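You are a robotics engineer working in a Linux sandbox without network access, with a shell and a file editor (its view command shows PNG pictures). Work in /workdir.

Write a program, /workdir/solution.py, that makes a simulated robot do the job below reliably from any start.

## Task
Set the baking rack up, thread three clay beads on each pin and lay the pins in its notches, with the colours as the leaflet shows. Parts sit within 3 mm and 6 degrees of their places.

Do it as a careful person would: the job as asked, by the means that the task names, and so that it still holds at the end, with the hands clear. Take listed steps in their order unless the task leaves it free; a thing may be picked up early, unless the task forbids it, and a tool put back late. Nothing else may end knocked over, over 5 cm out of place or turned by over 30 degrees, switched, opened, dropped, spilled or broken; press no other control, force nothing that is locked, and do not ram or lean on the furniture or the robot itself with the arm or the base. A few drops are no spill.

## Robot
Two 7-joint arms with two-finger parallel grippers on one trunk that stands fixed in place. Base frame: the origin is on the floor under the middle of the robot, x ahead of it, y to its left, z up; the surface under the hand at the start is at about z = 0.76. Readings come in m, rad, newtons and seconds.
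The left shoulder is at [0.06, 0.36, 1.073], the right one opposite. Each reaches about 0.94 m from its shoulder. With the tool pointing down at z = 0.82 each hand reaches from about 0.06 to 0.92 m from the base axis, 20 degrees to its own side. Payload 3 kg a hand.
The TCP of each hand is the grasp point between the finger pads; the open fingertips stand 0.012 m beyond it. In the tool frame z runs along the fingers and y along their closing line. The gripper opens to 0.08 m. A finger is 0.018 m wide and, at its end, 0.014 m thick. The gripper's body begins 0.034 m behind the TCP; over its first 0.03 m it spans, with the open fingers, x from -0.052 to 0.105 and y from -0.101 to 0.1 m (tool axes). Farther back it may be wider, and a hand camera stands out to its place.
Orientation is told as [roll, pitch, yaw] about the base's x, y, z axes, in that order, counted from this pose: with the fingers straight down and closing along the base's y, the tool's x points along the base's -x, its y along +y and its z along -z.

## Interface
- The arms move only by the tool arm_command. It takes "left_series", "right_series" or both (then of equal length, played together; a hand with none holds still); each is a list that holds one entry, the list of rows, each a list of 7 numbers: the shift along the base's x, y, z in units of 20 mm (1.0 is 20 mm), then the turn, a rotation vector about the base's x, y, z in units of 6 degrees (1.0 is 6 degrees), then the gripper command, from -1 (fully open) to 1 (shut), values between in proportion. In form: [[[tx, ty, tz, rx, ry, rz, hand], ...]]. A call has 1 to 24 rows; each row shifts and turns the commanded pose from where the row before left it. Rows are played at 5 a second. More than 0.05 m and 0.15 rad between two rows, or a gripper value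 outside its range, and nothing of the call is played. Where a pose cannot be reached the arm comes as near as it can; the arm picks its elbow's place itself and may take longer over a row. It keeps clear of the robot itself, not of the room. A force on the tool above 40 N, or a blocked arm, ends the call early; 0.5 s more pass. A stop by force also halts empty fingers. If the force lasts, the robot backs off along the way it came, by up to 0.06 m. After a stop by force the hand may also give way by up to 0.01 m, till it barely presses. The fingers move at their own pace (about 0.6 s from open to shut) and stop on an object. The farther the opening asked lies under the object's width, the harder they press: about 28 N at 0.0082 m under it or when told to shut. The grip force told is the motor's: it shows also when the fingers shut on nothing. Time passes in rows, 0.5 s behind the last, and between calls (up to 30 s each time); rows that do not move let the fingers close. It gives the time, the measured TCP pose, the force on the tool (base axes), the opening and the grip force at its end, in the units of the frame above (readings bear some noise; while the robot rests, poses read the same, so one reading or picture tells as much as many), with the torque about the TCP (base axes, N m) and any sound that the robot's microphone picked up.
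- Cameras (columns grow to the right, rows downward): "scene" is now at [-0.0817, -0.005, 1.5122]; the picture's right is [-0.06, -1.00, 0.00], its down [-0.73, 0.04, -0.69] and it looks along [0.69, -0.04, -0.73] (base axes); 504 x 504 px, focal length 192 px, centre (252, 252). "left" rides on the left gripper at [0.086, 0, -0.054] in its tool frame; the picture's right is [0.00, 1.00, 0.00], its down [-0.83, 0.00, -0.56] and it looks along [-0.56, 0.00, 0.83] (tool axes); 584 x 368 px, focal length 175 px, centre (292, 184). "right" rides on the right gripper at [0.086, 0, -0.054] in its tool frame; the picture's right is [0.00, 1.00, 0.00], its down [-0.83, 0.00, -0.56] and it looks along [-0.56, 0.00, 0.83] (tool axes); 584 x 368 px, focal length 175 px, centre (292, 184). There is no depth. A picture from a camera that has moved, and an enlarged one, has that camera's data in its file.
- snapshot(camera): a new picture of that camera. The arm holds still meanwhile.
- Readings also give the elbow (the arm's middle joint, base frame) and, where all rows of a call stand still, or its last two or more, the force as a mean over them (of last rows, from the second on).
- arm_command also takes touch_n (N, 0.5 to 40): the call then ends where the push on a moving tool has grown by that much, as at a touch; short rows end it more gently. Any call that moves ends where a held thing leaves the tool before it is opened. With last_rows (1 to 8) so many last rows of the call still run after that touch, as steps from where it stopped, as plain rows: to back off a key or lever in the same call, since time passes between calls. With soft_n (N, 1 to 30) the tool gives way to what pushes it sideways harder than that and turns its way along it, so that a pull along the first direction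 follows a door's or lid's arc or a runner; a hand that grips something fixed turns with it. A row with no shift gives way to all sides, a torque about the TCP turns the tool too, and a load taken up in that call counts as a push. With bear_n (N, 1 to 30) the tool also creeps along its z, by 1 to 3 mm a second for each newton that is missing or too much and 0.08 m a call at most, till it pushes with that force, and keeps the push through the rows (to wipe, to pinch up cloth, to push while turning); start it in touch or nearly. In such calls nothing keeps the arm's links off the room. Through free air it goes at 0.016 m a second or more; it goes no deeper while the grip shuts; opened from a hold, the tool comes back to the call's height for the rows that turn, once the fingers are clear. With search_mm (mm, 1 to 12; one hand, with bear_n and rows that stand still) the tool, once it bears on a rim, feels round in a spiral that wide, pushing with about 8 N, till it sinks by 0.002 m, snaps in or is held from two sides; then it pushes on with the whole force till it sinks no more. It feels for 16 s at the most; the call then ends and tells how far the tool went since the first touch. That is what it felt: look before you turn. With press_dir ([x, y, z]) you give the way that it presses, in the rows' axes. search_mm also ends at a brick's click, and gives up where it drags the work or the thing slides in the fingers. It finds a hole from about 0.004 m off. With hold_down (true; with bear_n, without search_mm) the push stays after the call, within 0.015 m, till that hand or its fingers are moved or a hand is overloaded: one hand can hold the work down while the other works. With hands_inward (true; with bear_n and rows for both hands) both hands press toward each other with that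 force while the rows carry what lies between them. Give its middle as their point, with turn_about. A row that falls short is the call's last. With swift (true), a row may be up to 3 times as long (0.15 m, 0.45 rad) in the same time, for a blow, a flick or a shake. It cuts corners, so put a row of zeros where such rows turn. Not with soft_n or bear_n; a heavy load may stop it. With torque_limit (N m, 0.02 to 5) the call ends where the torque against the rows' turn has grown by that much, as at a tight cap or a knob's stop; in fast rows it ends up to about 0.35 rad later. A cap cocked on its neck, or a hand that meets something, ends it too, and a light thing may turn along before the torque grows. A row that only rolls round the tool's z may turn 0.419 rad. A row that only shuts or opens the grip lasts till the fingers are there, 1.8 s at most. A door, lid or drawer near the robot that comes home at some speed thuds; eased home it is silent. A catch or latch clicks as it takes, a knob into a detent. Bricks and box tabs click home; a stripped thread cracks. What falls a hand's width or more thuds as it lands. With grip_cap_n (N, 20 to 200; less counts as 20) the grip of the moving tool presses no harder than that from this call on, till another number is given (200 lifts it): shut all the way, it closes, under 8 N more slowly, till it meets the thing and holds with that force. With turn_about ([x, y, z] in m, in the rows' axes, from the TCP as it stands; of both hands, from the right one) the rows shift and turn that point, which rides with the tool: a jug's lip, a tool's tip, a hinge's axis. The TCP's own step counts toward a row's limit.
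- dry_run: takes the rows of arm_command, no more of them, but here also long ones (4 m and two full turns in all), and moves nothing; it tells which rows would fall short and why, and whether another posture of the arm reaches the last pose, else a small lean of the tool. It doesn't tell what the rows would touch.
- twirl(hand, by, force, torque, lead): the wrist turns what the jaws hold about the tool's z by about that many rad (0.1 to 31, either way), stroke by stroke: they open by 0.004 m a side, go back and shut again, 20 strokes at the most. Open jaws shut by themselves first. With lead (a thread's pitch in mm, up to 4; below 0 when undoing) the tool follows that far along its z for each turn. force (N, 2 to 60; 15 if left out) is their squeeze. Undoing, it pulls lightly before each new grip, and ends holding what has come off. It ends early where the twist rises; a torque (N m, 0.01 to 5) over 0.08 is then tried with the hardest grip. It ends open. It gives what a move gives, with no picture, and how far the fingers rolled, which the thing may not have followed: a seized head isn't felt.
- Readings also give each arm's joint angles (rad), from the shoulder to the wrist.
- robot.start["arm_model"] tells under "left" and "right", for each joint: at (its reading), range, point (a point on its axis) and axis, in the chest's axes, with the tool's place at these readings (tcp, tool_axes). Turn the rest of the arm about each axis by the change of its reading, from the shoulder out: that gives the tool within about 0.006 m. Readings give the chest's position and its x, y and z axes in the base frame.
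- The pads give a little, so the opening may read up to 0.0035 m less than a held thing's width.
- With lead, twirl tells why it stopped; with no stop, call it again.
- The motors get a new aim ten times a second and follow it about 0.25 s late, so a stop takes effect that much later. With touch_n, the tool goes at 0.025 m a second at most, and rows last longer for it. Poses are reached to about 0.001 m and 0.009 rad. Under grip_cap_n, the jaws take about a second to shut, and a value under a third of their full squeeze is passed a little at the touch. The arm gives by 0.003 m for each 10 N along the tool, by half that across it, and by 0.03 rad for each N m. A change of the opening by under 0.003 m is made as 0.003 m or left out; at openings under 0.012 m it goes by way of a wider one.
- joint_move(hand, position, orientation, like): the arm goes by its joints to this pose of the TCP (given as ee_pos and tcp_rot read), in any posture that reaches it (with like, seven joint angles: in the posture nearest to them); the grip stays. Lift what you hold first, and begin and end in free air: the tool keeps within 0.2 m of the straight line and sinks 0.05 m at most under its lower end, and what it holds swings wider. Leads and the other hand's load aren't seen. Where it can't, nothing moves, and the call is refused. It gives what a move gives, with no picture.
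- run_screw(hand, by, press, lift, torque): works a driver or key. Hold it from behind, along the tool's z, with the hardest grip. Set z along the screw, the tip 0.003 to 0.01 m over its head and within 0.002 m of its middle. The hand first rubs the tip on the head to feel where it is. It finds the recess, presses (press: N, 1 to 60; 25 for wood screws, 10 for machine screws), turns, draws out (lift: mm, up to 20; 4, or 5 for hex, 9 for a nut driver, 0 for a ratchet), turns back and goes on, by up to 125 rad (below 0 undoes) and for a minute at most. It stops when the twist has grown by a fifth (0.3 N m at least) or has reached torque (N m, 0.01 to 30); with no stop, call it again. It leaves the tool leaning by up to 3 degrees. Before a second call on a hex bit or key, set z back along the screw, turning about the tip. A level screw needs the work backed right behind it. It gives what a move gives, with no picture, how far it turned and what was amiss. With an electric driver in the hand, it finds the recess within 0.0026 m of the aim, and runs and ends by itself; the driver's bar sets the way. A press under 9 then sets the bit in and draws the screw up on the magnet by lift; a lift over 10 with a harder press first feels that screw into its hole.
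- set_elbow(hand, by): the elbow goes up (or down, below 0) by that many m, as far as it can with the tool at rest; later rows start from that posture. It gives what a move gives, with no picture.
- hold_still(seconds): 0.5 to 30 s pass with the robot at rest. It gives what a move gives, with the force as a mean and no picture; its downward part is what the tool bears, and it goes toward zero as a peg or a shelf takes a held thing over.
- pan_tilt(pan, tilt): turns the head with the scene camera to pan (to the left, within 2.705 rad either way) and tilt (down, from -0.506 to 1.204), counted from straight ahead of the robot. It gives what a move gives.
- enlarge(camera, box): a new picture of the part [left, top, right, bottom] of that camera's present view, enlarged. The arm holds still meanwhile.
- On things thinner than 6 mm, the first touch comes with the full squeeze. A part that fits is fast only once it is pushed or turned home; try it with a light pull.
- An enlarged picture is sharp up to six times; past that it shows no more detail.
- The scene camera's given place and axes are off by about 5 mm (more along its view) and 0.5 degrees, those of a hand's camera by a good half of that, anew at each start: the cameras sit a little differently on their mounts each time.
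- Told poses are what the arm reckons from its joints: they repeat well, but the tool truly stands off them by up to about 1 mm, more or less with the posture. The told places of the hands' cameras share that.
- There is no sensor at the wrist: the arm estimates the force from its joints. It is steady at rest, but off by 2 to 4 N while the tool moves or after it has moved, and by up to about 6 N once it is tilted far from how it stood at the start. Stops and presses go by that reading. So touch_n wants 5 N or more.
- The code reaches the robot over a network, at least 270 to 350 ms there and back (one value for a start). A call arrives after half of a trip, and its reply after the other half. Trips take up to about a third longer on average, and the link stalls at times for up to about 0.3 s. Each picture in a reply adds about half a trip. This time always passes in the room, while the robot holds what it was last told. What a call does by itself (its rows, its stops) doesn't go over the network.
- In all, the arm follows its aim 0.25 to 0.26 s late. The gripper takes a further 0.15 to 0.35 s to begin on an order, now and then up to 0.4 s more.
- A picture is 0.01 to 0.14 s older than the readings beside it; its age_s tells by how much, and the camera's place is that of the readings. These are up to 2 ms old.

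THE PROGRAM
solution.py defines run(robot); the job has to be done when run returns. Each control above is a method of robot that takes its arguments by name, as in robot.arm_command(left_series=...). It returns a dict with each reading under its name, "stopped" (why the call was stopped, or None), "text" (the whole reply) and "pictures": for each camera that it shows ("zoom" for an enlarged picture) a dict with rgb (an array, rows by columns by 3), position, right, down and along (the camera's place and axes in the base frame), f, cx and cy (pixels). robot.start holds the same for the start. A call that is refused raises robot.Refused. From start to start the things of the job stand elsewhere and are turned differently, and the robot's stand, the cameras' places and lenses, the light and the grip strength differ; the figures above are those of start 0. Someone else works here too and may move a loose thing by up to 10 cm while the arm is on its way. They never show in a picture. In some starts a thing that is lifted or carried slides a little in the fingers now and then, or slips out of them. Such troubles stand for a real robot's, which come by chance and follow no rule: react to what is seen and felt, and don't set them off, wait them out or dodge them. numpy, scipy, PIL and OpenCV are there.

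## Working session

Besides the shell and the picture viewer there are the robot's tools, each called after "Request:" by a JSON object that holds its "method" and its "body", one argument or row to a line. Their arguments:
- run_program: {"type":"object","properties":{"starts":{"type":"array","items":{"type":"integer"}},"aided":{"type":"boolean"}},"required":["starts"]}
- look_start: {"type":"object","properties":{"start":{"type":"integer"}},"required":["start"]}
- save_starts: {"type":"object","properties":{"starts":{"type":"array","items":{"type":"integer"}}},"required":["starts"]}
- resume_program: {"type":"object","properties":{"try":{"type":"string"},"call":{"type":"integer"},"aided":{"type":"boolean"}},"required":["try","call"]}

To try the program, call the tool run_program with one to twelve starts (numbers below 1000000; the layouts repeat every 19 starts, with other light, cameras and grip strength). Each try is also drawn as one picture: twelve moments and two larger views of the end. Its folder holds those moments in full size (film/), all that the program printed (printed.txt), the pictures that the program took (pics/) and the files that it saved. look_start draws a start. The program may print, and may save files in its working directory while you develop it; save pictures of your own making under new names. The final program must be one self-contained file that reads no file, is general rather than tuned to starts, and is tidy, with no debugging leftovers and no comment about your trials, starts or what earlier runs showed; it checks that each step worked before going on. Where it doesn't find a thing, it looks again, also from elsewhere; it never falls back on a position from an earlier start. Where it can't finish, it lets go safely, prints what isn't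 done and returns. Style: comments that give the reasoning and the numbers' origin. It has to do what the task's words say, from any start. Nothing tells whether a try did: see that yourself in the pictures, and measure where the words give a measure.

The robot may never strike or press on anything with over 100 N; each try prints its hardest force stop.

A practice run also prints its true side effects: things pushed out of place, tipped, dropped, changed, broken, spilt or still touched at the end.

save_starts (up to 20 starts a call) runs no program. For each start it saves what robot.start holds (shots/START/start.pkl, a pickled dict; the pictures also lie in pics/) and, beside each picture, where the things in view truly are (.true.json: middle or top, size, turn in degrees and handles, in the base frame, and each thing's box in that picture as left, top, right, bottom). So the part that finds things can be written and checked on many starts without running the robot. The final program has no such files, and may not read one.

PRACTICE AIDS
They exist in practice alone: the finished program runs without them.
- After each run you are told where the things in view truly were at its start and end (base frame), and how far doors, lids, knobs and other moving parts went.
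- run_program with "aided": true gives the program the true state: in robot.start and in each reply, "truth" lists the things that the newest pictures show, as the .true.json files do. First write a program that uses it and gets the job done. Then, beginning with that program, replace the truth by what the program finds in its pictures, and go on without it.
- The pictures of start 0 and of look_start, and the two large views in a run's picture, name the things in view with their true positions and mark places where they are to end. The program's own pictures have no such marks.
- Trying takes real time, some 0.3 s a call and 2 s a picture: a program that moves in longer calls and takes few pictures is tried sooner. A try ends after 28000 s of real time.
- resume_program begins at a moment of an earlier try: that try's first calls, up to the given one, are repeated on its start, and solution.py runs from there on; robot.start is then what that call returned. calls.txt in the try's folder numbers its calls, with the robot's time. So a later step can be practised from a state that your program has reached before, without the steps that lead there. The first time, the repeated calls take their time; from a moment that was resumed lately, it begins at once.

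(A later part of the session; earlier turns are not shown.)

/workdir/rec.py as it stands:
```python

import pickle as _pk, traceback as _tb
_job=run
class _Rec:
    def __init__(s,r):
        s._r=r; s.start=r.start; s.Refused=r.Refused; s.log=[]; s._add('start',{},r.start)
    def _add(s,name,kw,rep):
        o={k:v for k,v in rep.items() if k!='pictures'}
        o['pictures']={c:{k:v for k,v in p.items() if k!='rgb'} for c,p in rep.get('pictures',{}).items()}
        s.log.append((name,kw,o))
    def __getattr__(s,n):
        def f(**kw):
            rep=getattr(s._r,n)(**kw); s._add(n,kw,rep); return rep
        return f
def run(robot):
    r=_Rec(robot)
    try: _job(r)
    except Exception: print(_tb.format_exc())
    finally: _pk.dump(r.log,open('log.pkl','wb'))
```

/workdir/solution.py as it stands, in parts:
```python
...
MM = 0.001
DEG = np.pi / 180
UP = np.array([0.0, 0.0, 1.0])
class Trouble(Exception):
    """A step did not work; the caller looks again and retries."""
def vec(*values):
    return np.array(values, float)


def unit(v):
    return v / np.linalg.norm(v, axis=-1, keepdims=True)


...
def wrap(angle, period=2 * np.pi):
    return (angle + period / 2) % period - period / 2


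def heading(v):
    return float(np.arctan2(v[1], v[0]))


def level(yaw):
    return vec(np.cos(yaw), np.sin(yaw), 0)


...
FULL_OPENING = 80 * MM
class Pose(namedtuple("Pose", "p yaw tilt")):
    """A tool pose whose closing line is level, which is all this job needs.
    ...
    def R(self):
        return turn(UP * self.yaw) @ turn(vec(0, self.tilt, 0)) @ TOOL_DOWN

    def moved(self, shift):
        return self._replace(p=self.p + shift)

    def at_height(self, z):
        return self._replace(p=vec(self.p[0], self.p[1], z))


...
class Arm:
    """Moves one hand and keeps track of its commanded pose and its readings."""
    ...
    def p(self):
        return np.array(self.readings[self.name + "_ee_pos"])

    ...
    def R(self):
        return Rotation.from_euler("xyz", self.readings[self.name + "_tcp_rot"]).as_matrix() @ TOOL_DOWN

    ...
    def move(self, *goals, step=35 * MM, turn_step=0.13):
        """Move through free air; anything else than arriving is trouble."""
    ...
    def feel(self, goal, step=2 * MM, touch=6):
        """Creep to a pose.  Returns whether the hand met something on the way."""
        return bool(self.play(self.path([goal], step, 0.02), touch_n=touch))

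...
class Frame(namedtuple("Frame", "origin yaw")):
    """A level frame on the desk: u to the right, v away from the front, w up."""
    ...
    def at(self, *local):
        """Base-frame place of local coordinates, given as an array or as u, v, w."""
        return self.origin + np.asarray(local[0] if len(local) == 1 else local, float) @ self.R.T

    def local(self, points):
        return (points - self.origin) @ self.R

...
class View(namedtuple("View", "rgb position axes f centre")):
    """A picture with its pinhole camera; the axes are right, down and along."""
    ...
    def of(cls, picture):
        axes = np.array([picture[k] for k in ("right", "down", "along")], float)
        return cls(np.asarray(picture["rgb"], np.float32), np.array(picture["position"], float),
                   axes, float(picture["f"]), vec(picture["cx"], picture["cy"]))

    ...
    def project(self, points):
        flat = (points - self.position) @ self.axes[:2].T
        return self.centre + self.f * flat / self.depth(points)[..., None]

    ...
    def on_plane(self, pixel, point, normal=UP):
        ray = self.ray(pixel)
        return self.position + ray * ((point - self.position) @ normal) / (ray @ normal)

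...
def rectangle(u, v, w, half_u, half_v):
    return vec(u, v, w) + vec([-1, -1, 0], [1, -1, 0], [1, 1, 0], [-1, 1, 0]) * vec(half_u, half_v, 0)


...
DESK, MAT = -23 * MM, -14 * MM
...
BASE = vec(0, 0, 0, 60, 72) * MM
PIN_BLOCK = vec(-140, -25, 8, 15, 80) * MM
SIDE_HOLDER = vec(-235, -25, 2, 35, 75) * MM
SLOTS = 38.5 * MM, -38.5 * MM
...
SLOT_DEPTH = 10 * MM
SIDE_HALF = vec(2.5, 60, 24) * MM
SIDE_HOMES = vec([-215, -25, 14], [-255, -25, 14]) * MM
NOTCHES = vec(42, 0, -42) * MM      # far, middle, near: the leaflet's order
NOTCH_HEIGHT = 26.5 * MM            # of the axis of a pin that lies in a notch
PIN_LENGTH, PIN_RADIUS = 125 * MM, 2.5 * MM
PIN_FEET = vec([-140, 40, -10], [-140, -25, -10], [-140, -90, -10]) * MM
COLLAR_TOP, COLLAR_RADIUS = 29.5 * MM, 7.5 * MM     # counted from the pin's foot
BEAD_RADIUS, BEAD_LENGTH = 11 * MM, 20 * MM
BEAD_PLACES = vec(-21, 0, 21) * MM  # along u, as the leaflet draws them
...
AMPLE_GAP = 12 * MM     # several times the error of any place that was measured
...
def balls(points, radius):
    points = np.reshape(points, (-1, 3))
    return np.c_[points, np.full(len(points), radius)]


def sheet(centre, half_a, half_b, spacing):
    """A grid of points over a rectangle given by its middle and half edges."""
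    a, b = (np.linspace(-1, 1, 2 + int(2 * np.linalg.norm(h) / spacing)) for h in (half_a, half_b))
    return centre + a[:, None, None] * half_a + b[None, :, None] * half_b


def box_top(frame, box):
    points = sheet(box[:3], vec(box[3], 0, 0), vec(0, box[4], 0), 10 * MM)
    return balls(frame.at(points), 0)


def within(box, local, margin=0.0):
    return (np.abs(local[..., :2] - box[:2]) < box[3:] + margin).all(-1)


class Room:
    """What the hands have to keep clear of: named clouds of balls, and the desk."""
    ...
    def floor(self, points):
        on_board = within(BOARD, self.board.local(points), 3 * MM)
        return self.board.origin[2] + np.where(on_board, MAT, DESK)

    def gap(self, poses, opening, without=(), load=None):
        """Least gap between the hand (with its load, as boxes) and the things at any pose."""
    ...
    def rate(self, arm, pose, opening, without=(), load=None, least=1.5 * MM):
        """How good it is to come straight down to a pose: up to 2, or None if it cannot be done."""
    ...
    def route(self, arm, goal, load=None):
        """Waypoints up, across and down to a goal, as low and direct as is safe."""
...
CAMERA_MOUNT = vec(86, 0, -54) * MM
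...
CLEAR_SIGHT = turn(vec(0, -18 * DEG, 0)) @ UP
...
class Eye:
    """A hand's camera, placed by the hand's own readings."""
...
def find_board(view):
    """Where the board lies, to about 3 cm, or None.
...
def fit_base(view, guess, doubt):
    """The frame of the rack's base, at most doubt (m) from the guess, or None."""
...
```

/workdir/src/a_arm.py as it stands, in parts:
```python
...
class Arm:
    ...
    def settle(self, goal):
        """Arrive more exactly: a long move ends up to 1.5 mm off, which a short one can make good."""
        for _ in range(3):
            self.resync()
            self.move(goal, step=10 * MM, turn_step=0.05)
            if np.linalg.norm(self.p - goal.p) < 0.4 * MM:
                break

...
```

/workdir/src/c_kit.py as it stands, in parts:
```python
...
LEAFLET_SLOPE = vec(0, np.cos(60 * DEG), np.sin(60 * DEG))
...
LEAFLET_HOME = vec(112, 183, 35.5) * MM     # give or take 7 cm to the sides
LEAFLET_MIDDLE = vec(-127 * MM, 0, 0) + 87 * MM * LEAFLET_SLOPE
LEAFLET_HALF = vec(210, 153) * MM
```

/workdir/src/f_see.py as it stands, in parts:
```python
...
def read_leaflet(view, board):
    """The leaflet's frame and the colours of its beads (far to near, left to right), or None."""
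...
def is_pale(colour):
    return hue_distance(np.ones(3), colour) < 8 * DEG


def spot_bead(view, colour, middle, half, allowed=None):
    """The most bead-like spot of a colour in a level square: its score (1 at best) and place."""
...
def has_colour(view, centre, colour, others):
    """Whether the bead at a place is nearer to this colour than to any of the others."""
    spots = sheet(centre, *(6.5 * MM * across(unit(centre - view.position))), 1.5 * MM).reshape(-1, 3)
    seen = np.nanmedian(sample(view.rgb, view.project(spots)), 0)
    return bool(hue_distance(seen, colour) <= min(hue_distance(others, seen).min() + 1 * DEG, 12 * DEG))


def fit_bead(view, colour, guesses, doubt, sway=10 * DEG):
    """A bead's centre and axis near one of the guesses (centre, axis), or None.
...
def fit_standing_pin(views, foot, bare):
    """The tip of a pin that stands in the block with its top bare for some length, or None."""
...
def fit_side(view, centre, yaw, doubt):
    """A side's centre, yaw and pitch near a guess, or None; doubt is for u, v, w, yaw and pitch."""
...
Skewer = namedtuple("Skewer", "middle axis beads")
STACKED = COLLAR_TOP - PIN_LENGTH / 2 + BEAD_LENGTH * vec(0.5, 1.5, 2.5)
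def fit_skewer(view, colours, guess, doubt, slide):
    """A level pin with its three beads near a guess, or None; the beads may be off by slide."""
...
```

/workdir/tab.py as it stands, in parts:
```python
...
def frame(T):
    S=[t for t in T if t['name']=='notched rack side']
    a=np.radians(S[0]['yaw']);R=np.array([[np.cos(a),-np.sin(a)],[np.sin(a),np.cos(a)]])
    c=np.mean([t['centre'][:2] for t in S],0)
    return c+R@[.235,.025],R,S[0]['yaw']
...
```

```bash
cd /workdir && cat > src/g_job.py <<'E'


# ---------------------------------------------------------------------------
# Getting about and looking
# ---------------------------------------------------------------------------

PIN_NAMES = "far", "middle", "near"


def best(options):
    """The first of the (rating, choice) pairs that leaves ample room, else the best one."""
    top, found = 0.0, None
    for rating, choice in options:
        if rating is not None and rating > top + 0.05:
            top, found = rating, choice
            if top > 1.8:
                break
    return found


def both(first, second):
    return None if first is None or second is None else min(first, second)


def holding(held, target, yaw, tilt):
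    """The pose that brings a point, given in tool axes, to a target."""
    return Pose(target - Pose(target, yaw, tilt).R @ held, yaw, tilt)


def cubes(points, half):
    return np.reshape(points, (-1, 3, 1)) + vec(-half, half)


class Bead:
    """A bead that the leaflet asks for, and where it was last seen loose."""

    def __init__(self, pin, place, colour):
        self.name = f"bead {place + 1} of the {PIN_NAMES[pin]} pin"
        self.pin, self.place, self.colour = pin, place, colour
        self.centre = None
        self.threaded = False


class Bench:
    """The two arms at the board: finds the kit, keeps track of it and moves among it."""

    def __init__(self, robot):
        self.robot = robot
        readings = dict(robot.start)
        self.arms = [Arm(robot, name, readings) for name in ("left", "right")]
        self.eyes = {arm: Eye(arm) for arm in self.arms}
        self.active = self.room = self.board = self.base = self.leaflet = None
        self.beads = []

    def park(self, arm):
        """High up and close to its own side, out of the way of the other arm."""
        bearing = 40 * DEG * np.sign(arm.kinematics.shoulder[1])
        pose = Pose(arm.kinematics.shoulder + 0.33 * level(bearing) + 0.08 * UP, bearing, 0.0)
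        if np.linalg.norm(arm.p - pose.p) > 20 * MM:
            arm.move(*(self.room.route(arm, pose) if self.room else [arm.pose.at_height(pose.p[2]), pose]))

    def travel(self, arm, pose, load=None):
        if arm is not self.active:
            self.park(self.arms[arm is self.arms[0]])
            self.active = arm
        arm.move(*self.room.route(arm, pose, load))

    def by_preference(self):
        return sorted(self.arms, key=lambda arm: arm is not self.active)

    @staticmethod
    def yaws(arm, point, step, through):
        """The yaws worth trying at a point, those that need least turning first."""
        return sorted(arm.kinematics.yaws(point, step, through), key=lambda yaw: abs(yaw - arm.pose.yaw))

    def look(self, points, radius=0.0):
        return self.eyes[self.active].look(points, radius)

    def view(self, target, distance, slants=(0, 20, 38), facing=None, step=30 * DEG):
        """Bring a camera to look at a target, with its line of sight slanted by so many degrees."""
        def options():
            for slant, arm in itertools.product(slants, self.by_preference()):
                for yaw in self.yaws(arm, target, step, self.board.yaw if facing is None else facing):
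                    pose = holding(CAMERA_MOUNT + distance * CLEAR_SIGHT, target, yaw, (18 - slant) * DEG)
                    yield self.room.rate(arm, pose, FULL_OPENING, least=AMPLE_GAP + 2 * MM), (arm, pose)

        choice = best(options())
        if choice is None:
            raise Trouble("no hand can look there")
        self.travel(*choice)

    def calibrate(self):
        for arm, eye in self.eyes.items():
            # The dark pads may stand against something dark: turning changes the background.
            for attempt in range(5):
                if eye.calibrate():
                    break
                arm.move(Pose(arm.p + 10 * MM * UP, arm.pose.yaw + 0.5 * (attempt + 1) * (-1) ** attempt, 0.0))
            else:
                raise Trouble(f"the {arm.name} camera does not see its fingers")

    def scene_views(self):
        yield View.of(self.robot.start["pictures"]["scene"])
        for arm in self.arms:
            self.park(arm)
        for pan in 0.0, 0.6, -0.6:
            self.robot.pan_tilt(pan=pan, tilt=0.8)
            yield View.of(self.robot.snapshot(camera="scene")["pictures"]["scene"])

    def find_kit(self):
        for scene in self.scene_views():
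            rough = find_board(scene)
            if rough is None:
                continue
            self.furnish(rough)
            # From afar the base's place is good to 3 cm; a closer look makes it good to a millimetre.
            for distance, doubt in (0.26, 30 * MM), (0.17, 5 * MM):
                self.view(self.board.origin, distance)
                base = fit_base(self.look(self.board.at(rectangle(*BASE)), doubt + 10 * MM), self.board, doubt)
                if base is None:
                    break
                self.furnish(base)
            else:
                return
        raise Trouble("the board with the rack's base is not to be seen")

    def furnish(self, board):
        """Enter the kit as it stands at the start."""
        self.board = self.base = board
        self.room = Room(board)
        self.room.things.update(base=box_top(board, BASE), block=box_top(board, PIN_BLOCK),
                                holder=box_top(board, SIDE_HOLDER))
        self.enter_leaflet(Frame(board.at(LEAFLET_HOME), board.yaw), 70 * MM)
        for side, home in enumerate(SIDE_HOMES):
            self.enter_side(side, board.at(home), board.yaw)
        for pin, foot in enumerate(PIN_FEET):
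            self.enter_pin(pin, board.at(foot), UP)

    def enter_leaflet(self, frame, doubt):
        card = sheet(LEAFLET_MIDDLE, vec(LEAFLET_HALF[0] + doubt, 0, 0), LEAFLET_HALF[1] * LEAFLET_SLOPE, 12 * MM)
        self.room.things["leaflet"] = balls(frame.at(card), 3 * MM + doubt / 4)

    def enter_side(self, side, centre, yaw):
        plate = sheet(np.zeros(3), vec(0, SIDE_HALF[1], 0), UP * (SIDE_HALF[2] - SIDE_HALF[0]), 6 * MM)
        self.room.things["side", side] = balls(Frame(centre, yaw).at(plate), SIDE_HALF[0])

    def enter_pin(self, pin, foot, axis):
        stack = [COLLAR_TOP + (bead.place + 0.5) * BEAD_LENGTH for bead in self.beads if bead.pin == pin and bead.threaded]
        self.room.things["pin", pin] = np.r_[
            balls(foot + np.linspace(PIN_RADIUS, PIN_LENGTH - PIN_RADIUS, 25)[:, None] * axis, PIN_RADIUS),
            balls(foot + np.reshape(stack, (-1, 1)) * axis, BEAD_RADIUS)]

    def enter_bead(self, bead, centre):
        bead.centre = centre
        self.room.things[bead] = balls([] if centre is None else centre, BEAD_RADIUS + 1 * MM)

    def read_colours(self):
        home = self.board.at(LEAFLET_HOME)
        reach = sheet(home, 0.14 * self.board.R[:, 0], 0.075 * self.board.R @ LEAFLET_SLOPE, 1)
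        for distance, slants in (0.26, (53, 40, 65)), (0.32, (40, 30)), (0.22, (65, 53)):
            self.view(home, distance, slants, self.board.yaw + np.pi / 2, 2 * np.pi)
            found = read_leaflet(self.look(reach), self.board)
            if found:
                self.leaflet, self.colours = found
                self.enter_leaflet(self.leaflet, 0.0)
                self.beads = [Bead(pin, place, self.colours[pin, place]) for pin in range(3) for place in range(3)]
                return
        raise Trouble("the leaflet cannot be read")

    def may_lie(self, view, bead, places, ruled_out):
        """Where a spot of the bead's colour can be the bead, and not its drawing or a glint."""
        normal = self.leaflet.R @ np.cross(vec(1, 0, 0), LEAFLET_SLOPE)
        sight = places - view.position
        share = ((self.leaflet.origin - view.position) @ normal) / (sight @ normal)
        on_card = self.leaflet.local(view.position + share[..., None] * sight) - LEAFLET_MIDDLE
        drawn = ((share > 0) & (share < 1) & (np.abs(on_card[..., 0]) < LEAFLET_HALF[0])
                 & (np.abs(on_card @ LEAFLET_SLOPE) < LEAFLET_HALF[1]))
        allowed = ~drawn
        if is_pale(bead.colour):
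            allowed &= ~within(BASE, self.base.local(places)) & ~within(SIDE_HOLDER, self.board.local(places))
        for place in ruled_out:
            allowed &= np.linalg.norm(places - place, axis=-1) > 15 * MM
        return allowed

    def spot_beads(self, middle, half, beads, ruled_out=(), slants=(0, 20, 38)):
        """Look at a square of the desk; yields each bead's best score and place in it."""
        middle = vec(*middle[:2], self.board.origin[2] + MAT + 7 * MM)
        self.view(middle, 0.1 + 1.3 * half, slants)
        view = self.look(Frame(middle, self.board.yaw).at(rectangle(0, 0, 0, half, half)), BEAD_RADIUS)
        for bead in beads:
            yield spot_bead(view, bead.colour, middle, 1.3 * half,
                            lambda places: self.may_lie(view, bead, places, ruled_out))

    def patches(self):
        """Squares that cover the board and a hand's width round it."""
        return [self.board.at(u, v, 0) for u, v in
                ((0.29, 0.055), (0.29, -0.165), (0.045, -0.165), (0.045, 0.055), (-0.2, 0.055), (-0.2, -0.165))]

    def survey(self):
        """Note roughly where each bead lies."""
        sightings = [list(self.spot_beads(patch, 0.135, self.beads)) for patch in self.patches()]
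        for bead, seen in zip(self.beads, zip(*sightings)):
            score, place = max(seen, key=lambda sighting: sighting[0])
            self.enter_bead(bead, place if score > 0.2 else None)

    def measure_bead(self, bead, near, half):
        """The bead's centre and axis from where the active hand is, or None."""
        view = self.look(near, half + BEAD_RADIUS)
        score, place = spot_bead(view, bead.colour, near, half)
        if score < 0.1:
            return None
        place = view.on_plane(view.project(place), UP * (self.room.floor(place) + BEAD_LENGTH / 2))
        guesses = [(place, axis) for axis in [UP] + [level(yaw) for yaw in np.arange(0, 180, 30) * DEG]]
        found = fit_bead(view, bead.colour, guesses, np.diag([2, 2, 0.8]) * MM)
        if found is None or not has_colour(view, found[0], bead.colour, self.colours.reshape(9, 3)):
            return None
        centre, axis = found
        self.enter_bead(bead, centre)
        return centre, UP if abs(axis[2]) > 0.7 else level(heading(axis))

    def sightings(self, bead, ruled_out):
        """Places where the bead may be: where it was, then round there, then anywhere."""
        squares = [(patch, 0.135, slants) for slants in ((0, 20, 38), (30, 15)) for patch in self.patches()]
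        if bead.centre is not None:
            squares.insert(0, (bead.centre, 0.12, (0, 20, 38)))
            yield bead.centre
        for middle, half, slants in squares:
            for _ in range(3):
                (score, place), = self.spot_beads(middle, half, [bead], ruled_out, slants)
                if score < 0.2:
                    break
                yield place

    def find_bead(self, bead):
        """The centre and axis of a loose bead, from a close look."""
        ruled_out = []
        for place in self.sightings(bead, ruled_out):
            self.view(place, 0.17, (30, 15, 42))
            found = self.measure_bead(bead, place, 20 * MM)
            if found:
                return found
            if place is not bead.centre:
                ruled_out.append(place)
        self.enter_bead(bead, None)
        raise Trouble(f"{bead.name} is not to be found")
E
cat > src/h_job.py <<'E'


# ---------------------------------------------------------------------------
# The job
# ---------------------------------------------------------------------------

# How a hand takes a bead: the arm, its pose, its opening, and the tilt at which the bead's hole is upright.
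Grasp = namedtuple("Grasp", "arm pose opening upright")


class Job(Bench):

    def take(self, arm, pose, least, most):
        """Come down round a part with open fingers, and grip it."""
        arm.settle(pose.at_height(arm.p[2]))
        if arm.feel(pose, step=4 * MM, touch=8):
            raise Trouble("the fingers met something on their way down")
        arm.settle(pose)
        if not least < arm.grip(0.0) < most:
            raise Trouble(f"the fingers closed to {arm.width / MM:.1f} mm")

    def let_go(self, arm, opening, rise):
        arm.grip(opening)
        arm.move(arm.pose.moved(rise * UP), step=15 * MM)

    # --- Sides -------------------------------------------------------------

    def mount_side(self, side):
        """Take a side from its holder and stand it in its slot."""
        opening, name = 16 * MM, ("side", side)
        home = self.board.at(SIDE_HOMES[side])
        seated = vec(SLOTS[side], 0, SIDE_HALF[2] - SLOT_DEPTH)

        def options():
            # The hand is wider than the way to the pins, so it has to pass between two of them.
            for tilt, arm, along in itertools.product(vec(0, -15, 15, -25, 25) * DEG, self.by_preference(),
                                                      vec(7.5, 0, -7.5, 20, -20, 32, -32) * MM):
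                grip = vec(0, along, 6 * MM)
                for yaw in self.yaws(arm, home, np.pi, self.board.yaw + np.pi / 2):
                    take = Pose(home + self.board.R @ grip, yaw, tilt)
                    put = Pose(self.base.at(seated + grip), yaw, tilt)
                    # Next to the other side there is never much room, so the pins are judged apart.
                    sides = [("side", 0), ("side", 1), "base", "holder"]
                    if min(self.room.gap([pose], opening, [name]) for pose in (take, put)) > 1.5 * MM:
                        yield both(*(self.room.rate(arm, pose, opening, sides) for pose in (take, put))), (arm, take, grip)

        choice = best(options())
        if choice is None:
            raise Trouble("no hand can carry a side to its slot")
        arm, take, grip = choice
        arm.opening = opening
        self.travel(arm, take.moved(50 * MM * UP))
        found = fit_side(self.look(home + self.board.R[:, 1] * vec([-0.06], [0.06]) + SIDE_HALF[2] * UP, 12 * MM),
                         home, self.board.yaw, vec(2.5 * MM, 2.5 * MM, 0.8 * MM, 0.5 * DEG, 0.1 * DEG))
        if found is None:
            raise Trouble("the side is not in its holder")
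        self.take(arm, take._replace(p=found[0] + self.board.R @ grip), 2.5 * MM, 7 * MM)
        held, tilt = arm.R.T @ (found[0] - arm.p), arm.pose.tilt
        del self.room.things[name]
        arm.move(arm.pose.moved(20 * MM * UP), step=4 * MM)

        plate = sheet(np.zeros(3), self.board.R[:, 1] * SIDE_HALF[1], UP * SIDE_HALF[2], 20 * MM)
        load = cubes(held + plate @ arm.R, 3 * MM)
        hover = holding(held, self.base.at(seated + (SLOT_DEPTH + 15 * MM) * UP), take.yaw, tilt)
        self.travel(arm, hover, load)
        view = self.look(self.base.at(rectangle(*BASE)), 10 * MM)
        base = fit_base(view, self.base, 3 * MM)
        dbg('  base', base and ((base.origin - self.base.origin) / MM).round(1))
        again = fit_side(view, arm.p + arm.R @ held, self.board.yaw, vec(0.5 * MM, 2 * MM, 2 * MM, 0.2 * DEG, 2 * DEG))
        base = base or self.base
        seat = holding(held, base.at(seated), take.yaw + wrap(base.yaw - self.board.yaw), tilt)
        arm.settle(seat.moved((SLOT_DEPTH + 4 * MM) * UP))
        touched = arm.feel(seat.moved(-1 * MM * UP))
        dbg('  side', side, arm.name, round(tilt / DEG), grip[1], 'touched', touched, ((arm.p - seat.p) / MM).round(1), arm.force)
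        self.let_go(arm, opening, 50 * MM)
        self.enter_side(side, base.at(seated), base.yaw)
        centre = base.at(seated)
        found = fit_side(self.look(centre + self.board.R[:, 1] * vec([-0.06], [0.06]) + SIDE_HALF[2] * UP, 12 * MM),
                         centre, base.yaw, vec(2 * MM, 2 * MM, 4 * MM, 0.5 * DEG, 2 * DEG))

    # --- Beads -------------------------------------------------------------

    def grasps(self, bead, centre, axis, any_way=False):
        """Rated ways to take a loose bead; any_way gives up on being able to thread it from the grasp."""
        lying = axis[2] < 0.5 and not any_way
        # A lying bead is taken with the tool leaning along its hole, and then turned by a right angle.
        tilts = [(35, -55), (25, -65), (-15, 75)] if lying else [(t, t) for t in (0, -15, 15, 28)]
        for (tilt, upright), arm in itertools.product(np.array(tilts) * DEG, self.by_preference()):
            # The lowest corner of a fingertip stays 2 mm off the floor.
            height = self.room.floor(centre) + 14 * MM * np.cos(tilt) + 9 * MM * abs(np.sin(tilt))
            yaws = self.yaws(arm, centre, np.pi, heading(axis)) if lying else self.yaws(arm, centre, 15 * DEG, self.board.yaw)
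            for (opening, ahead), yaw in itertools.product(vec([40, 0], [30, 0], [30, 4], [30, -4]) * MM, yaws):
                pose = Pose(centre + ahead * level(yaw), yaw, tilt).at_height(height)
                yield self.room.rate(arm, pose, opening, [bead]), Grasp(arm, pose, opening, upright)

    def tip(self, pin):
        return self.board.at(PIN_FEET[pin]) + PIN_LENGTH * UP

    def threadings(self, arm, pin, held, tilt):
        """Rated poses in which a held bead is well down on a pin."""
        target = self.tip(pin) - 7 * MM * UP
        for yaw in self.yaws(arm, target, 15 * DEG, self.board.yaw):
            pose = holding(held, target, yaw, tilt)
            yield self.room.rate(arm, pose, 34 * MM, [("pin", pin)], least=4 * MM), pose

    def plan_bead(self, bead, centre, axis):
        """The best grasp from which the same hand can thread the bead, or None."""
        onward = {}

        def options():
            for rating, grasp in self.grasps(bead, centre, axis):
                key = grasp.arm, grasp.upright
                if rating is not None and key not in onward:
                    held = grasp.pose.R.T @ (centre - grasp.pose.p)
                    pose = best(self.threadings(grasp.arm, bead.pin, held, grasp.upright))
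                    onward[key] = pose and self.room.rate(grasp.arm, pose, 34 * MM, [("pin", bead.pin)])
                yield both(rating, onward.get(key)), grasp

        return best(options())

    def pick_bead(self, bead, grasp, centre, axis):
        """Take a bead.  Returns its centre and axis in tool axes."""
        arm, pose = grasp.arm, grasp.pose
        arm.opening = grasp.opening
        self.travel(arm, pose.moved(45 * MM * UP))
        found = self.measure_bead(bead, centre, 8 * MM)
        if found is None or abs(found[1] @ axis) < np.cos(15 * DEG):
            raise Trouble(f"{bead.name} is no longer as it was")
        swing = 0.0 if axis[2] > 0.5 else wrap(heading(found[1]) - heading(axis), np.pi)
        self.take(arm, Pose(pose.p + (found[0] - centre) * vec(1, 1, 0), pose.yaw + swing, pose.tilt), 17 * MM, 26 * MM)
        held = (arm.R.T @ (found[0] - arm.p)) * vec(1, 0, 1), arm.R.T @ found[1]
        self.room.things.pop(bead)
        arm.move(arm.pose.moved(40 * MM * UP), step=15 * MM)
        return held

    def bead_in_hand(self, view, bead, centre, axis):
        """Measure a held bead anew, since it may have slid or turned; all in tool axes."""
        arm = self.active
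        guesses = [(arm.p + arm.R @ centre - sag * UP, arm.R @ axis) for sag in vec(0, 3, 6, -3) * MM]
        found = fit_bead(view, bead.colour, guesses, np.diag([2, 0.6, 2]) * MM @ arm.R.T)
        if found is None:
            raise Trouble(f"{bead.name} is not to be seen between the fingers")
        dbg('  in hand', ((arm.R.T @ (found[0] - arm.p) - centre) / MM).round(1), ((arm.R.T @ found[1] - axis) / DEG).round(1))
        return arm.R.T @ (found[0] - arm.p), arm.R.T @ found[1]

    def thread(self, bead):
        centre, axis = self.find_bead(bead)
        grasp = self.plan_bead(bead, centre, axis)
        if grasp is None:
            self.shift_bead(bead, centre, axis)
            raise Trouble(f"{bead.name} had to be moved first")
        arm, pin, tilt = grasp.arm, bead.pin, grasp.upright
        dbg(bead.name, arm.name, 'tilt', round(grasp.pose.tilt / DEG), 'open', grasp.opening)
        held, axis = self.pick_bead(bead, grasp, centre, axis)
        load = cubes(held, BEAD_RADIUS)
        down = best(self.threadings(arm, pin, held, tilt))
        foot, bare = self.board.at(PIN_FEET[pin]), PIN_LENGTH - COLLAR_TOP - bead.place * BEAD_LENGTH - 15 * MM
        for _ in range(3):
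            # Two looks from different heights tell how far away the tip is, too.
            views = []
            for rise in 0.085, 0.045:
                self.travel(arm, down.moved(rise * UP), load)
                views.append(self.look([self.tip(pin), self.tip(pin) - 30 * MM * UP] + [arm.p + arm.R @ held] * len(views), 16 * MM))
            held, axis = self.bead_in_hand(views[-1], bead, held, axis)
            tip = fit_standing_pin(views, foot, bare)
            if tip is None:
                raise Trouble(f"the tip of the {PIN_NAMES[pin]} pin is not to be seen")
            tilt += wrap(np.arctan2(axis[0], axis[2]) * -1 - tilt, np.pi)
            goal = holding(held, tip - 7 * MM * UP, down.yaw, tilt)
            arm.settle(goal.moved(22 * MM * UP))
            touched = arm.feel(goal)
            dbg('  thread tilt', round(tilt / DEG), 'touched', touched, ((arm.p - goal.p) / MM).round(1), arm.force)
            if arm.p[2] - goal.p[2] < 8 * MM:
                break
            arm.move(arm.pose.moved(15 * MM * UP), step=5 * MM)
        else:
            raise Trouble(f"{bead.name} does not go onto its pin")
        self.let_go(arm, 34 * MM, 50 * MM)
        self.check_threaded(bead, tip)

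    def check_threaded(self, bead, tip):
        foot = self.board.at(PIN_FEET[bead.pin])
        axis = unit(tip - foot)
        place = foot + (COLLAR_TOP + (bead.place + 0.5) * BEAD_LENGTH) * axis
        bead.centre = place
        for attempt in range(3):
            if attempt:
                self.view(place, 0.17, (45, 35), self.board.yaw + attempt * np.pi / 3, 2 * np.pi / 3)
            view = self.look(place, 20 * MM)
            found = fit_bead(view, bead.colour, [(place, axis)], np.diag([2, 2, 1.5]) * MM, 3 * DEG)
            if found and np.linalg.norm(found[0] - place) < 5 * MM and has_colour(view, found[0], bead.colour, self.colours.reshape(9, 3)):
                bead.threaded = True
                self.enter_pin(bead.pin, foot, axis)
                return
        raise Trouble(f"{bead.name} is not on its pin")

    def shift_bead(self, bead, centre, axis):
        """Move a bead that cannot be threaded from where it is to a free spot near the pins."""
        grasp = best(self.grasps(bead, centre, axis, any_way=True))
        if grasp is None:
            raise Trouble(f"no hand can get at {bead.name}")
        dbg('shift', bead.name, grasp.arm.name)
        held, _ = self.pick_bead(bead, grasp, centre, axis)
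        self.put_down(bead, held, grasp.pose.tilt)

    def put_down(self, bead, held, tilt):
        arm = self.active
        things = np.concatenate(list(self.room.things.values()))
        spots = self.board.at(sheet(vec(0.1, -0.04, MAT + BEAD_RADIUS), vec(0.15, 0, 0), vec(0, 0.1, 0), 25 * MM)).reshape(-1, 3)
        spots = [spot for spot in spots if np.linalg.norm((things[:, :3] - spot)[:, :2], axis=1).min() > 45 * MM]
        spots.sort(key=lambda spot: np.linalg.norm(spot - self.board.origin))
        poses = (holding(held, spot, yaw, tilt) for spot in spots for yaw in self.yaws(arm, spot, 45 * DEG, self.board.yaw))
        pose = best((self.room.rate(arm, pose.moved(3 * MM * UP), 34 * MM), pose) for pose in poses)
        if pose is None:
            raise Trouble(f"there is no free spot for {bead.name}")
        self.travel(arm, pose.moved(30 * MM * UP), cubes(held, BEAD_RADIUS))
        arm.feel(pose.moved(-1.5 * MM * UP), step=3 * MM, touch=5)
        self.enter_bead(bead, arm.p + arm.R @ held)
        self.let_go(arm, 34 * MM, 40 * MM)

    # --- Pins --------------------------------------------------------------

    def in_notches(self, pin, shift=0.0):
        return self.base.at(shift, NOTCHES[pin], NOTCH_HEIGHT)

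    def lay(self, pin):
        """Take a threaded pin by its tip, turn it level and lay it in its notches."""
        opening, name, colours = 18 * MM, ("pin", pin), self.colours[pin]
        # The grasp point is so near the tip that the fingers stay outside the rack.
        reach = PIN_LENGTH / 2 - 5.5 * MM
        foot = self.board.at(PIN_FEET[pin])

        def options():
            for tilt, arm in itertools.product(vec(-45, -55, -35) * DEG, self.by_preference()):
                point = self.in_notches(pin, reach + 0.5 * MM)
                puts = (Pose(point, yaw, tilt + np.pi / 2) for yaw in self.yaws(arm, point, 2 * np.pi, self.base.yaw))
                rack = [name, "base", ("side", 0)]
                put = best((self.room.rate(arm, pose, opening, rack), pose) for pose in puts)
                for yaw in self.yaws(arm, foot, 15 * DEG, self.board.yaw) if put else ():
                    take = Pose(foot + (PIN_LENGTH / 2 + reach) * UP, yaw, tilt)
                    yield both(self.room.rate(arm, take, opening, [name]), self.room.rate(arm, put, opening, rack)), (arm, take, put)

        choice = best(options())
        if choice is None:
            raise Trouble(f"no hand can carry the {PIN_NAMES[pin]} pin to the rack")
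        arm, take, put = choice
        dbg('pin', pin, arm.name, round(take.tilt / DEG))
        arm.opening = opening
        views = []
        for rise in 0.09, 0.04:
            self.travel(arm, take.moved(rise * UP))
            views.append(self.look([self.tip(pin), self.tip(pin) - 25 * MM * UP], 16 * MM))
        tip = fit_standing_pin(views, foot, 25 * MM)
        if tip is None:
            raise Trouble(f"the tip of the {PIN_NAMES[pin]} pin is not to be seen")
        axis = unit(tip - foot)
        self.take(arm, take._replace(p=tip - 5.5 * MM * axis), 2 * MM, 7 * MM)
        held = Skewer(arm.R.T @ (tip - PIN_LENGTH / 2 * axis - arm.p), arm.R.T @ axis, STACKED)
        del self.room.things[name]
        arm.move(arm.pose.moved(25 * MM * UP), step=4 * MM)

        load = cubes(held.middle + np.linspace(-0.055, 0.035, 6)[:, None] * held.axis, BEAD_RADIUS)
        # Until it is over the rack the pin stays a little tip up, so that the beads rest on the collar.
        self.travel(arm, holding(held.middle, self.in_notches(pin) + 50 * MM * UP, put.yaw, put.tilt - 10 * DEG), load)
        arm.move(holding(held.middle, self.in_notches(pin, 3 * MM) + 28 * MM * UP, put.yaw, put.tilt), turn_step=0.06)
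        guess = Skewer(arm.p + arm.R @ held.middle, arm.R @ held.axis, held.beads)
        view = self.look(np.r_[guess.middle + np.outer([-0.065, 0.06], guess.axis), self.base.at(rectangle(*BASE))], 5 * MM)
        seen = fit_skewer(view, colours, guess, 3 * MM, 0.5 * MM)
        base = fit_base(view, self.base, 3 * MM)
        dbg('  base', base and ((base.origin - self.base.origin) / MM).round(1))
        if seen is None:
            raise Trouble(f"the {PIN_NAMES[pin]} pin is not to be seen in the hand")
        self.base = base or self.base
        middle = arm.R.T @ (seen.middle - arm.p)
        yaw, tilt = arm.pose.yaw + wrap(self.base.yaw - heading(seen.axis)), arm.pose.tilt + np.arcsin(seen.axis[2])
        # It goes down 3 mm to the right, where collar and beads have equal room, and slides home at the bottom.
        arm.settle(holding(middle, self.in_notches(pin, 3 * MM) + 20 * MM * UP, yaw, tilt))
        touched = arm.feel(holding(middle, self.in_notches(pin, 3 * MM) + 1.5 * MM * UP, yaw, tilt))
        goal = holding(middle, self.in_notches(pin, 0.7 * MM) + 0.5 * MM * UP, yaw, tilt)
        touched2 = arm.feel(goal, step=1 * MM)
        dbg('  lay touched', touched, touched2, ((arm.p - goal.p) / MM).round(1), arm.force)
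        self.let_go(arm, opening, 40 * MM)
        self.enter_pin(pin, self.in_notches(pin, -PIN_LENGTH / 2), self.base.R[:, 0])

    def measure_laid(self, pin):
        """A laid pin as seen from above, in the base's frame."""
        place = self.in_notches(pin)
        self.view(place, 0.15, (0, 15, 30), self.base.yaw, np.pi / 2)
        view = self.look(self.base.at(rectangle(*BASE) + vec(0, 0, NOTCH_HEIGHT)), 8 * MM)
        base = fit_base(view, self.base, 3 * MM) or self.base
        seen = fit_skewer(view, self.colours[pin], Skewer(base.at(0, NOTCHES[pin], NOTCH_HEIGHT), base.R[:, 0], STACKED), 2 * MM, 2 * MM)
        if seen:
            self.base = base
            seen = Skewer(base.local(seen.middle), seen.axis @ base.R, seen.beads)
            dbg('  laid', pin, ((seen.middle - vec(0, NOTCHES[pin], NOTCH_HEIGHT)) / MM).round(1), (seen.axis[1:] / DEG).round(1), ((seen.middle[0] + seen.beads - BEAD_PLACES) / MM).round(1))
        return seen

    def slide_beads(self, pin, seen):
        """Slide the beads off the collar to their places, by the first of them."""
        opening = 27 * MM
        shift = np.mean(BEAD_PLACES - seen.middle[0] - seen.beads)
        centre = self.base.at(seen.middle + seen.beads[0] * seen.axis) - 0.7 * MM * UP
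        poses = ((arm, Pose(centre + 5 * MM * UP + ahead * self.base.R[:, 0], yaw, tilt))
                 for tilt, ahead in vec([0, 1], [15, 3], [-15, 3]) * vec(DEG, MM) for arm in self.by_preference()
                 for yaw in self.yaws(arm, centre, np.pi, self.base.yaw))
        choice = best((self.room.rate(arm, pose, opening, [("pin", pin)], least=0.5 * MM), (arm, pose)) for arm, pose in poses)
        if choice is None:
            raise Trouble(f"no hand can get at the beads of the {PIN_NAMES[pin]} pin")
        arm, pose = choice
        arm.opening = opening
        self.travel(arm, pose.moved(45 * MM * UP))
        found = fit_bead(self.look(centre, 20 * MM), self.colours[pin, 0], [(centre, self.base.R[:, 0])], np.diag([2, 2, 1]) * MM, 2 * DEG)
        dbg('  first bead', found and ((found[0] - centre) / MM).round(1))
        if found:
            pose = pose.moved(found[0] - centre)
        self.take(arm, pose, 17 * MM, 26 * MM)
        # Lifted by half its play, the bead is clear of the pin and does not drag it along.
        arm.feel(arm.pose.moved(0.6 * MM * UP))
        arm.feel(arm.pose.moved(shift * self.base.R[:, 0]), step=1 * MM)
        self.let_go(arm, opening, 40 * MM)

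    def insist(self, step, *arguments, tries=4):
        for _ in range(tries):
            try:
                return step(*arguments)
            except Trouble as trouble:
                print(f"Trying again: {trouble}.")
                arm = self.active
                self.let_go(arm, max(arm.width + 10 * MM, arm.opening), 40 * MM)
        raise Trouble("gave up")

    def do(self):
        self.calibrate()
        self.find_kit()
        self.read_colours()
        self.survey()
        for side in range(2):
            self.insist(self.mount_side, side, tries=1)
        for bead in self.beads:
            self.insist(self.thread, bead)
        for pin in range(3):
            self.insist(self.lay, pin, tries=1)
        for pin in range(3):
            self.slide_beads(pin, self.measure_laid(pin))
            self.measure_laid(pin)
        self.park(self.active)


def run(robot):
    Job(robot).do()
E
cat > mk.sh <<'E'
#!/bin/sh
cat src/[0a-h]_*.py "$@" rec.py > solution.py
E
./mk.sh; python3 -m py_compile solution.py
```

```text
(no output)
```

Request:
{"method": "run_program", "body": {
  "starts": [1],
  "aided": true
}}

```text
start 1: the program ran to its end; ended at 300 s after 154 calls; force stops 0; side effects: none; picture: runs/016_start1/film.png
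truly, at the start (base frame, m): notched rack side middle [0.635, 0.265, 0.797], turned -90.0 degrees; notched rack side middle [0.635, 0.225, 0.797], turned -90.0 degrees; bead pin middle [0.57, 0.15, 0.835], turned -90.0 degrees; clay bead middle [0.448, -0.086, 0.77], turned 68.0 degrees; clay bead middle [0.583, -0.247, 0.779], turned -13.0 degrees; clay bead middle [0.553, -0.056, 0.779], turned 36.0 degrees; bead pin middle [0.635, 0.15, 0.835], turned -90.0 degrees; clay bead middle [0.506, 0.018, 0.779], turned -9.0 degrees; clay bead middle [0.509, -0.236, 0.779], turned 46.0 degrees; clay bead middle [0.508, -0.068, 0.779], turned -38.0 degrees; bead pin middle [0.7, 0.15, 0.835], turned -90.0 degrees; clay bead middle [0.776, -0.299, 0.77], turned -49.0 degrees; clay bead middle [0.631, -0.224, 0.779], turned -76.0 degrees; clay bead middle [0.635, -0.113, 0.779], turned 73.0 degrees; bead board middle [0.62, 0.01, 0.775], turned -90.0 degrees; baking rack base middle [0.66, 0.01, 0.776], turned -90.0 degrees
truly, at the end (base frame, m): notched rack side middle [0.66, 0.048, 0.797], turned -90.0 degrees; notched rack side middle [0.66, -0.029, 0.797], turned -90.0 degrees; bead pin middle [0.57, 0.15, 0.835], turned -90.0 degrees; clay bead middle [0.699, 0.15, 0.813], turned -99.0 degrees; clay bead middle [0.583, -0.247, 0.779], turned -13.0 degrees; clay bead middle [0.553, -0.056, 0.779], turned 36.0 degrees; bead pin middle [0.635, 0.15, 0.835], turned -90.0 degrees; clay bead middle [0.506, 0.018, 0.779], turned -9.0 degrees; clay bead middle [0.509, -0.236, 0.779], turned 46.0 degrees; clay bead middle [0.508, -0.068, 0.779], turned -38.0 degrees; bead pin middle [0.7, 0.15, 0.835], turned -90.0 degrees; clay bead middle [0.776, -0.299, 0.77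], turned -49.0 degrees; clay bead middle [0.631, -0.224, 0.779], turned -76.0 degrees; clay bead middle [0.635, -0.113, 0.779], turned 73.0 degrees; baking rack base middle [0.66, 0.01, 0.776], turned -90.0 degrees; bead board middle [0.62, 0.01, 0.775], turned -90.0 degrees
64(0.36), np.float64(1.28)] 0.5
  in hand [-1.2  0.   0. ] [-1.7  0.3  2.6]
   pin fit [ 3.7 -1.2  0.5  0.4 -0.3] [0.92 0.67 0.54 0.5 ]
  thread tilt -58 touched True [ 1.1 -0.3 17.1] [-0.2  1.3  2.2]
   bead fit [np.float64(1.19), np.float64(1.17), np.float64(0.42), np.float64(0.43)] 0.46
  in hand [ 0. -0.  0.] [-0.  -0.2  0. ]
   pin fit [-0.   1.5 -0.2 -0.4 -0.6] [0.83 0.58 0.92 0.5 ]
  thread tilt -58 touched False [-0.2  0.1  1. ] [-1.   2.3  2.4]
   bead fit [np.float64(0.56)] 0.14
   bead fit [np.float64(1.65)] 0.72
   bead fit [np.float64(1.04), np.float64(0.59), np.float64(0.4), np.float64(0.39), np.float64(0.33), np.float64(0.49), np.float64(0.83)] 0.43
bead 2 of the far pin left tilt -15 open 0.04
   bead fit [np.float64(0.31), np.float64(0.53), np.float64(0.28), np.float64(0.47), np.float64(0.28), np.float64(0.44), np.float64(0.54)] 0.04
Trying again: bead 2 of the far pin is no longer as it was.
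   bead fit [np.float64(1.14), np.float64(0.59), np.float64(0.45), np.float64(0.39), np.float64(0.42), np.float64(0.46), np.float64(0.65)] 0.39
bead 2 of the far pin left tilt -15 open 0.04
   bead fit [np.float64(0.19), np.float64(0.26), np.float64(0.33), np.float64(0.42), np.float64(0.28), np.float64(0.36), np.float64(0.19)] 0.0
Trying again: bead 2 of the far pin is no longer as it was.
   bead fit [np.float64(1.21), np.float64(0.62), np.float64(0.37), np.float64(0.4), np.float64(0.31), np.float64(0.44), np.float64(0.73)] 0.43
bead 2 of the far pin left tilt -15 open 0.04
   bead fit [np.float64(0.19), np.float64(0.36), np.float64(0.28), np.float64(0.39), np.float64(0.28), np.float64(0.38), np.float64(0.19)] 0.0
Trying again: bead 2 of the far pin is no longer as it was.
   bead fit [np.float64(1.18), np.float64(0.63), np.float64(0.34), np.float64(0.31), np.float64(0.31), np.float64(0.42), np.float64(0.73)] 0.43
bead 2 of the far pin left tilt -15 open 0.04
   bead fit [np.float64(0.19), np.float64(0.44), np.float64(0.28), np.float64(0.42), np.float64(0.31), np.float64(0.36), np.float64(0.19)] 0.0
Trying again: bead 2 of the far pin is no longer as it was.
Traceback (most recent call last):
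  File "solution.py", line 1544, in run
    try: _job(r)
         ~~~~^^^
  File "solution.py", line 1527, in run
    Job(robot).do()
    ~~~~~~~~~~~~~^^
  File "solution.py", line 1517, in do
    self.insist(self.thread, bead)
    ~~~~~~~~~~~^^^^^^^^^^^^^^^^^^^
  File "solution.py", line 1507, in insist
    raise Trouble("gave up")
<run_path>.Trouble: gave up
```

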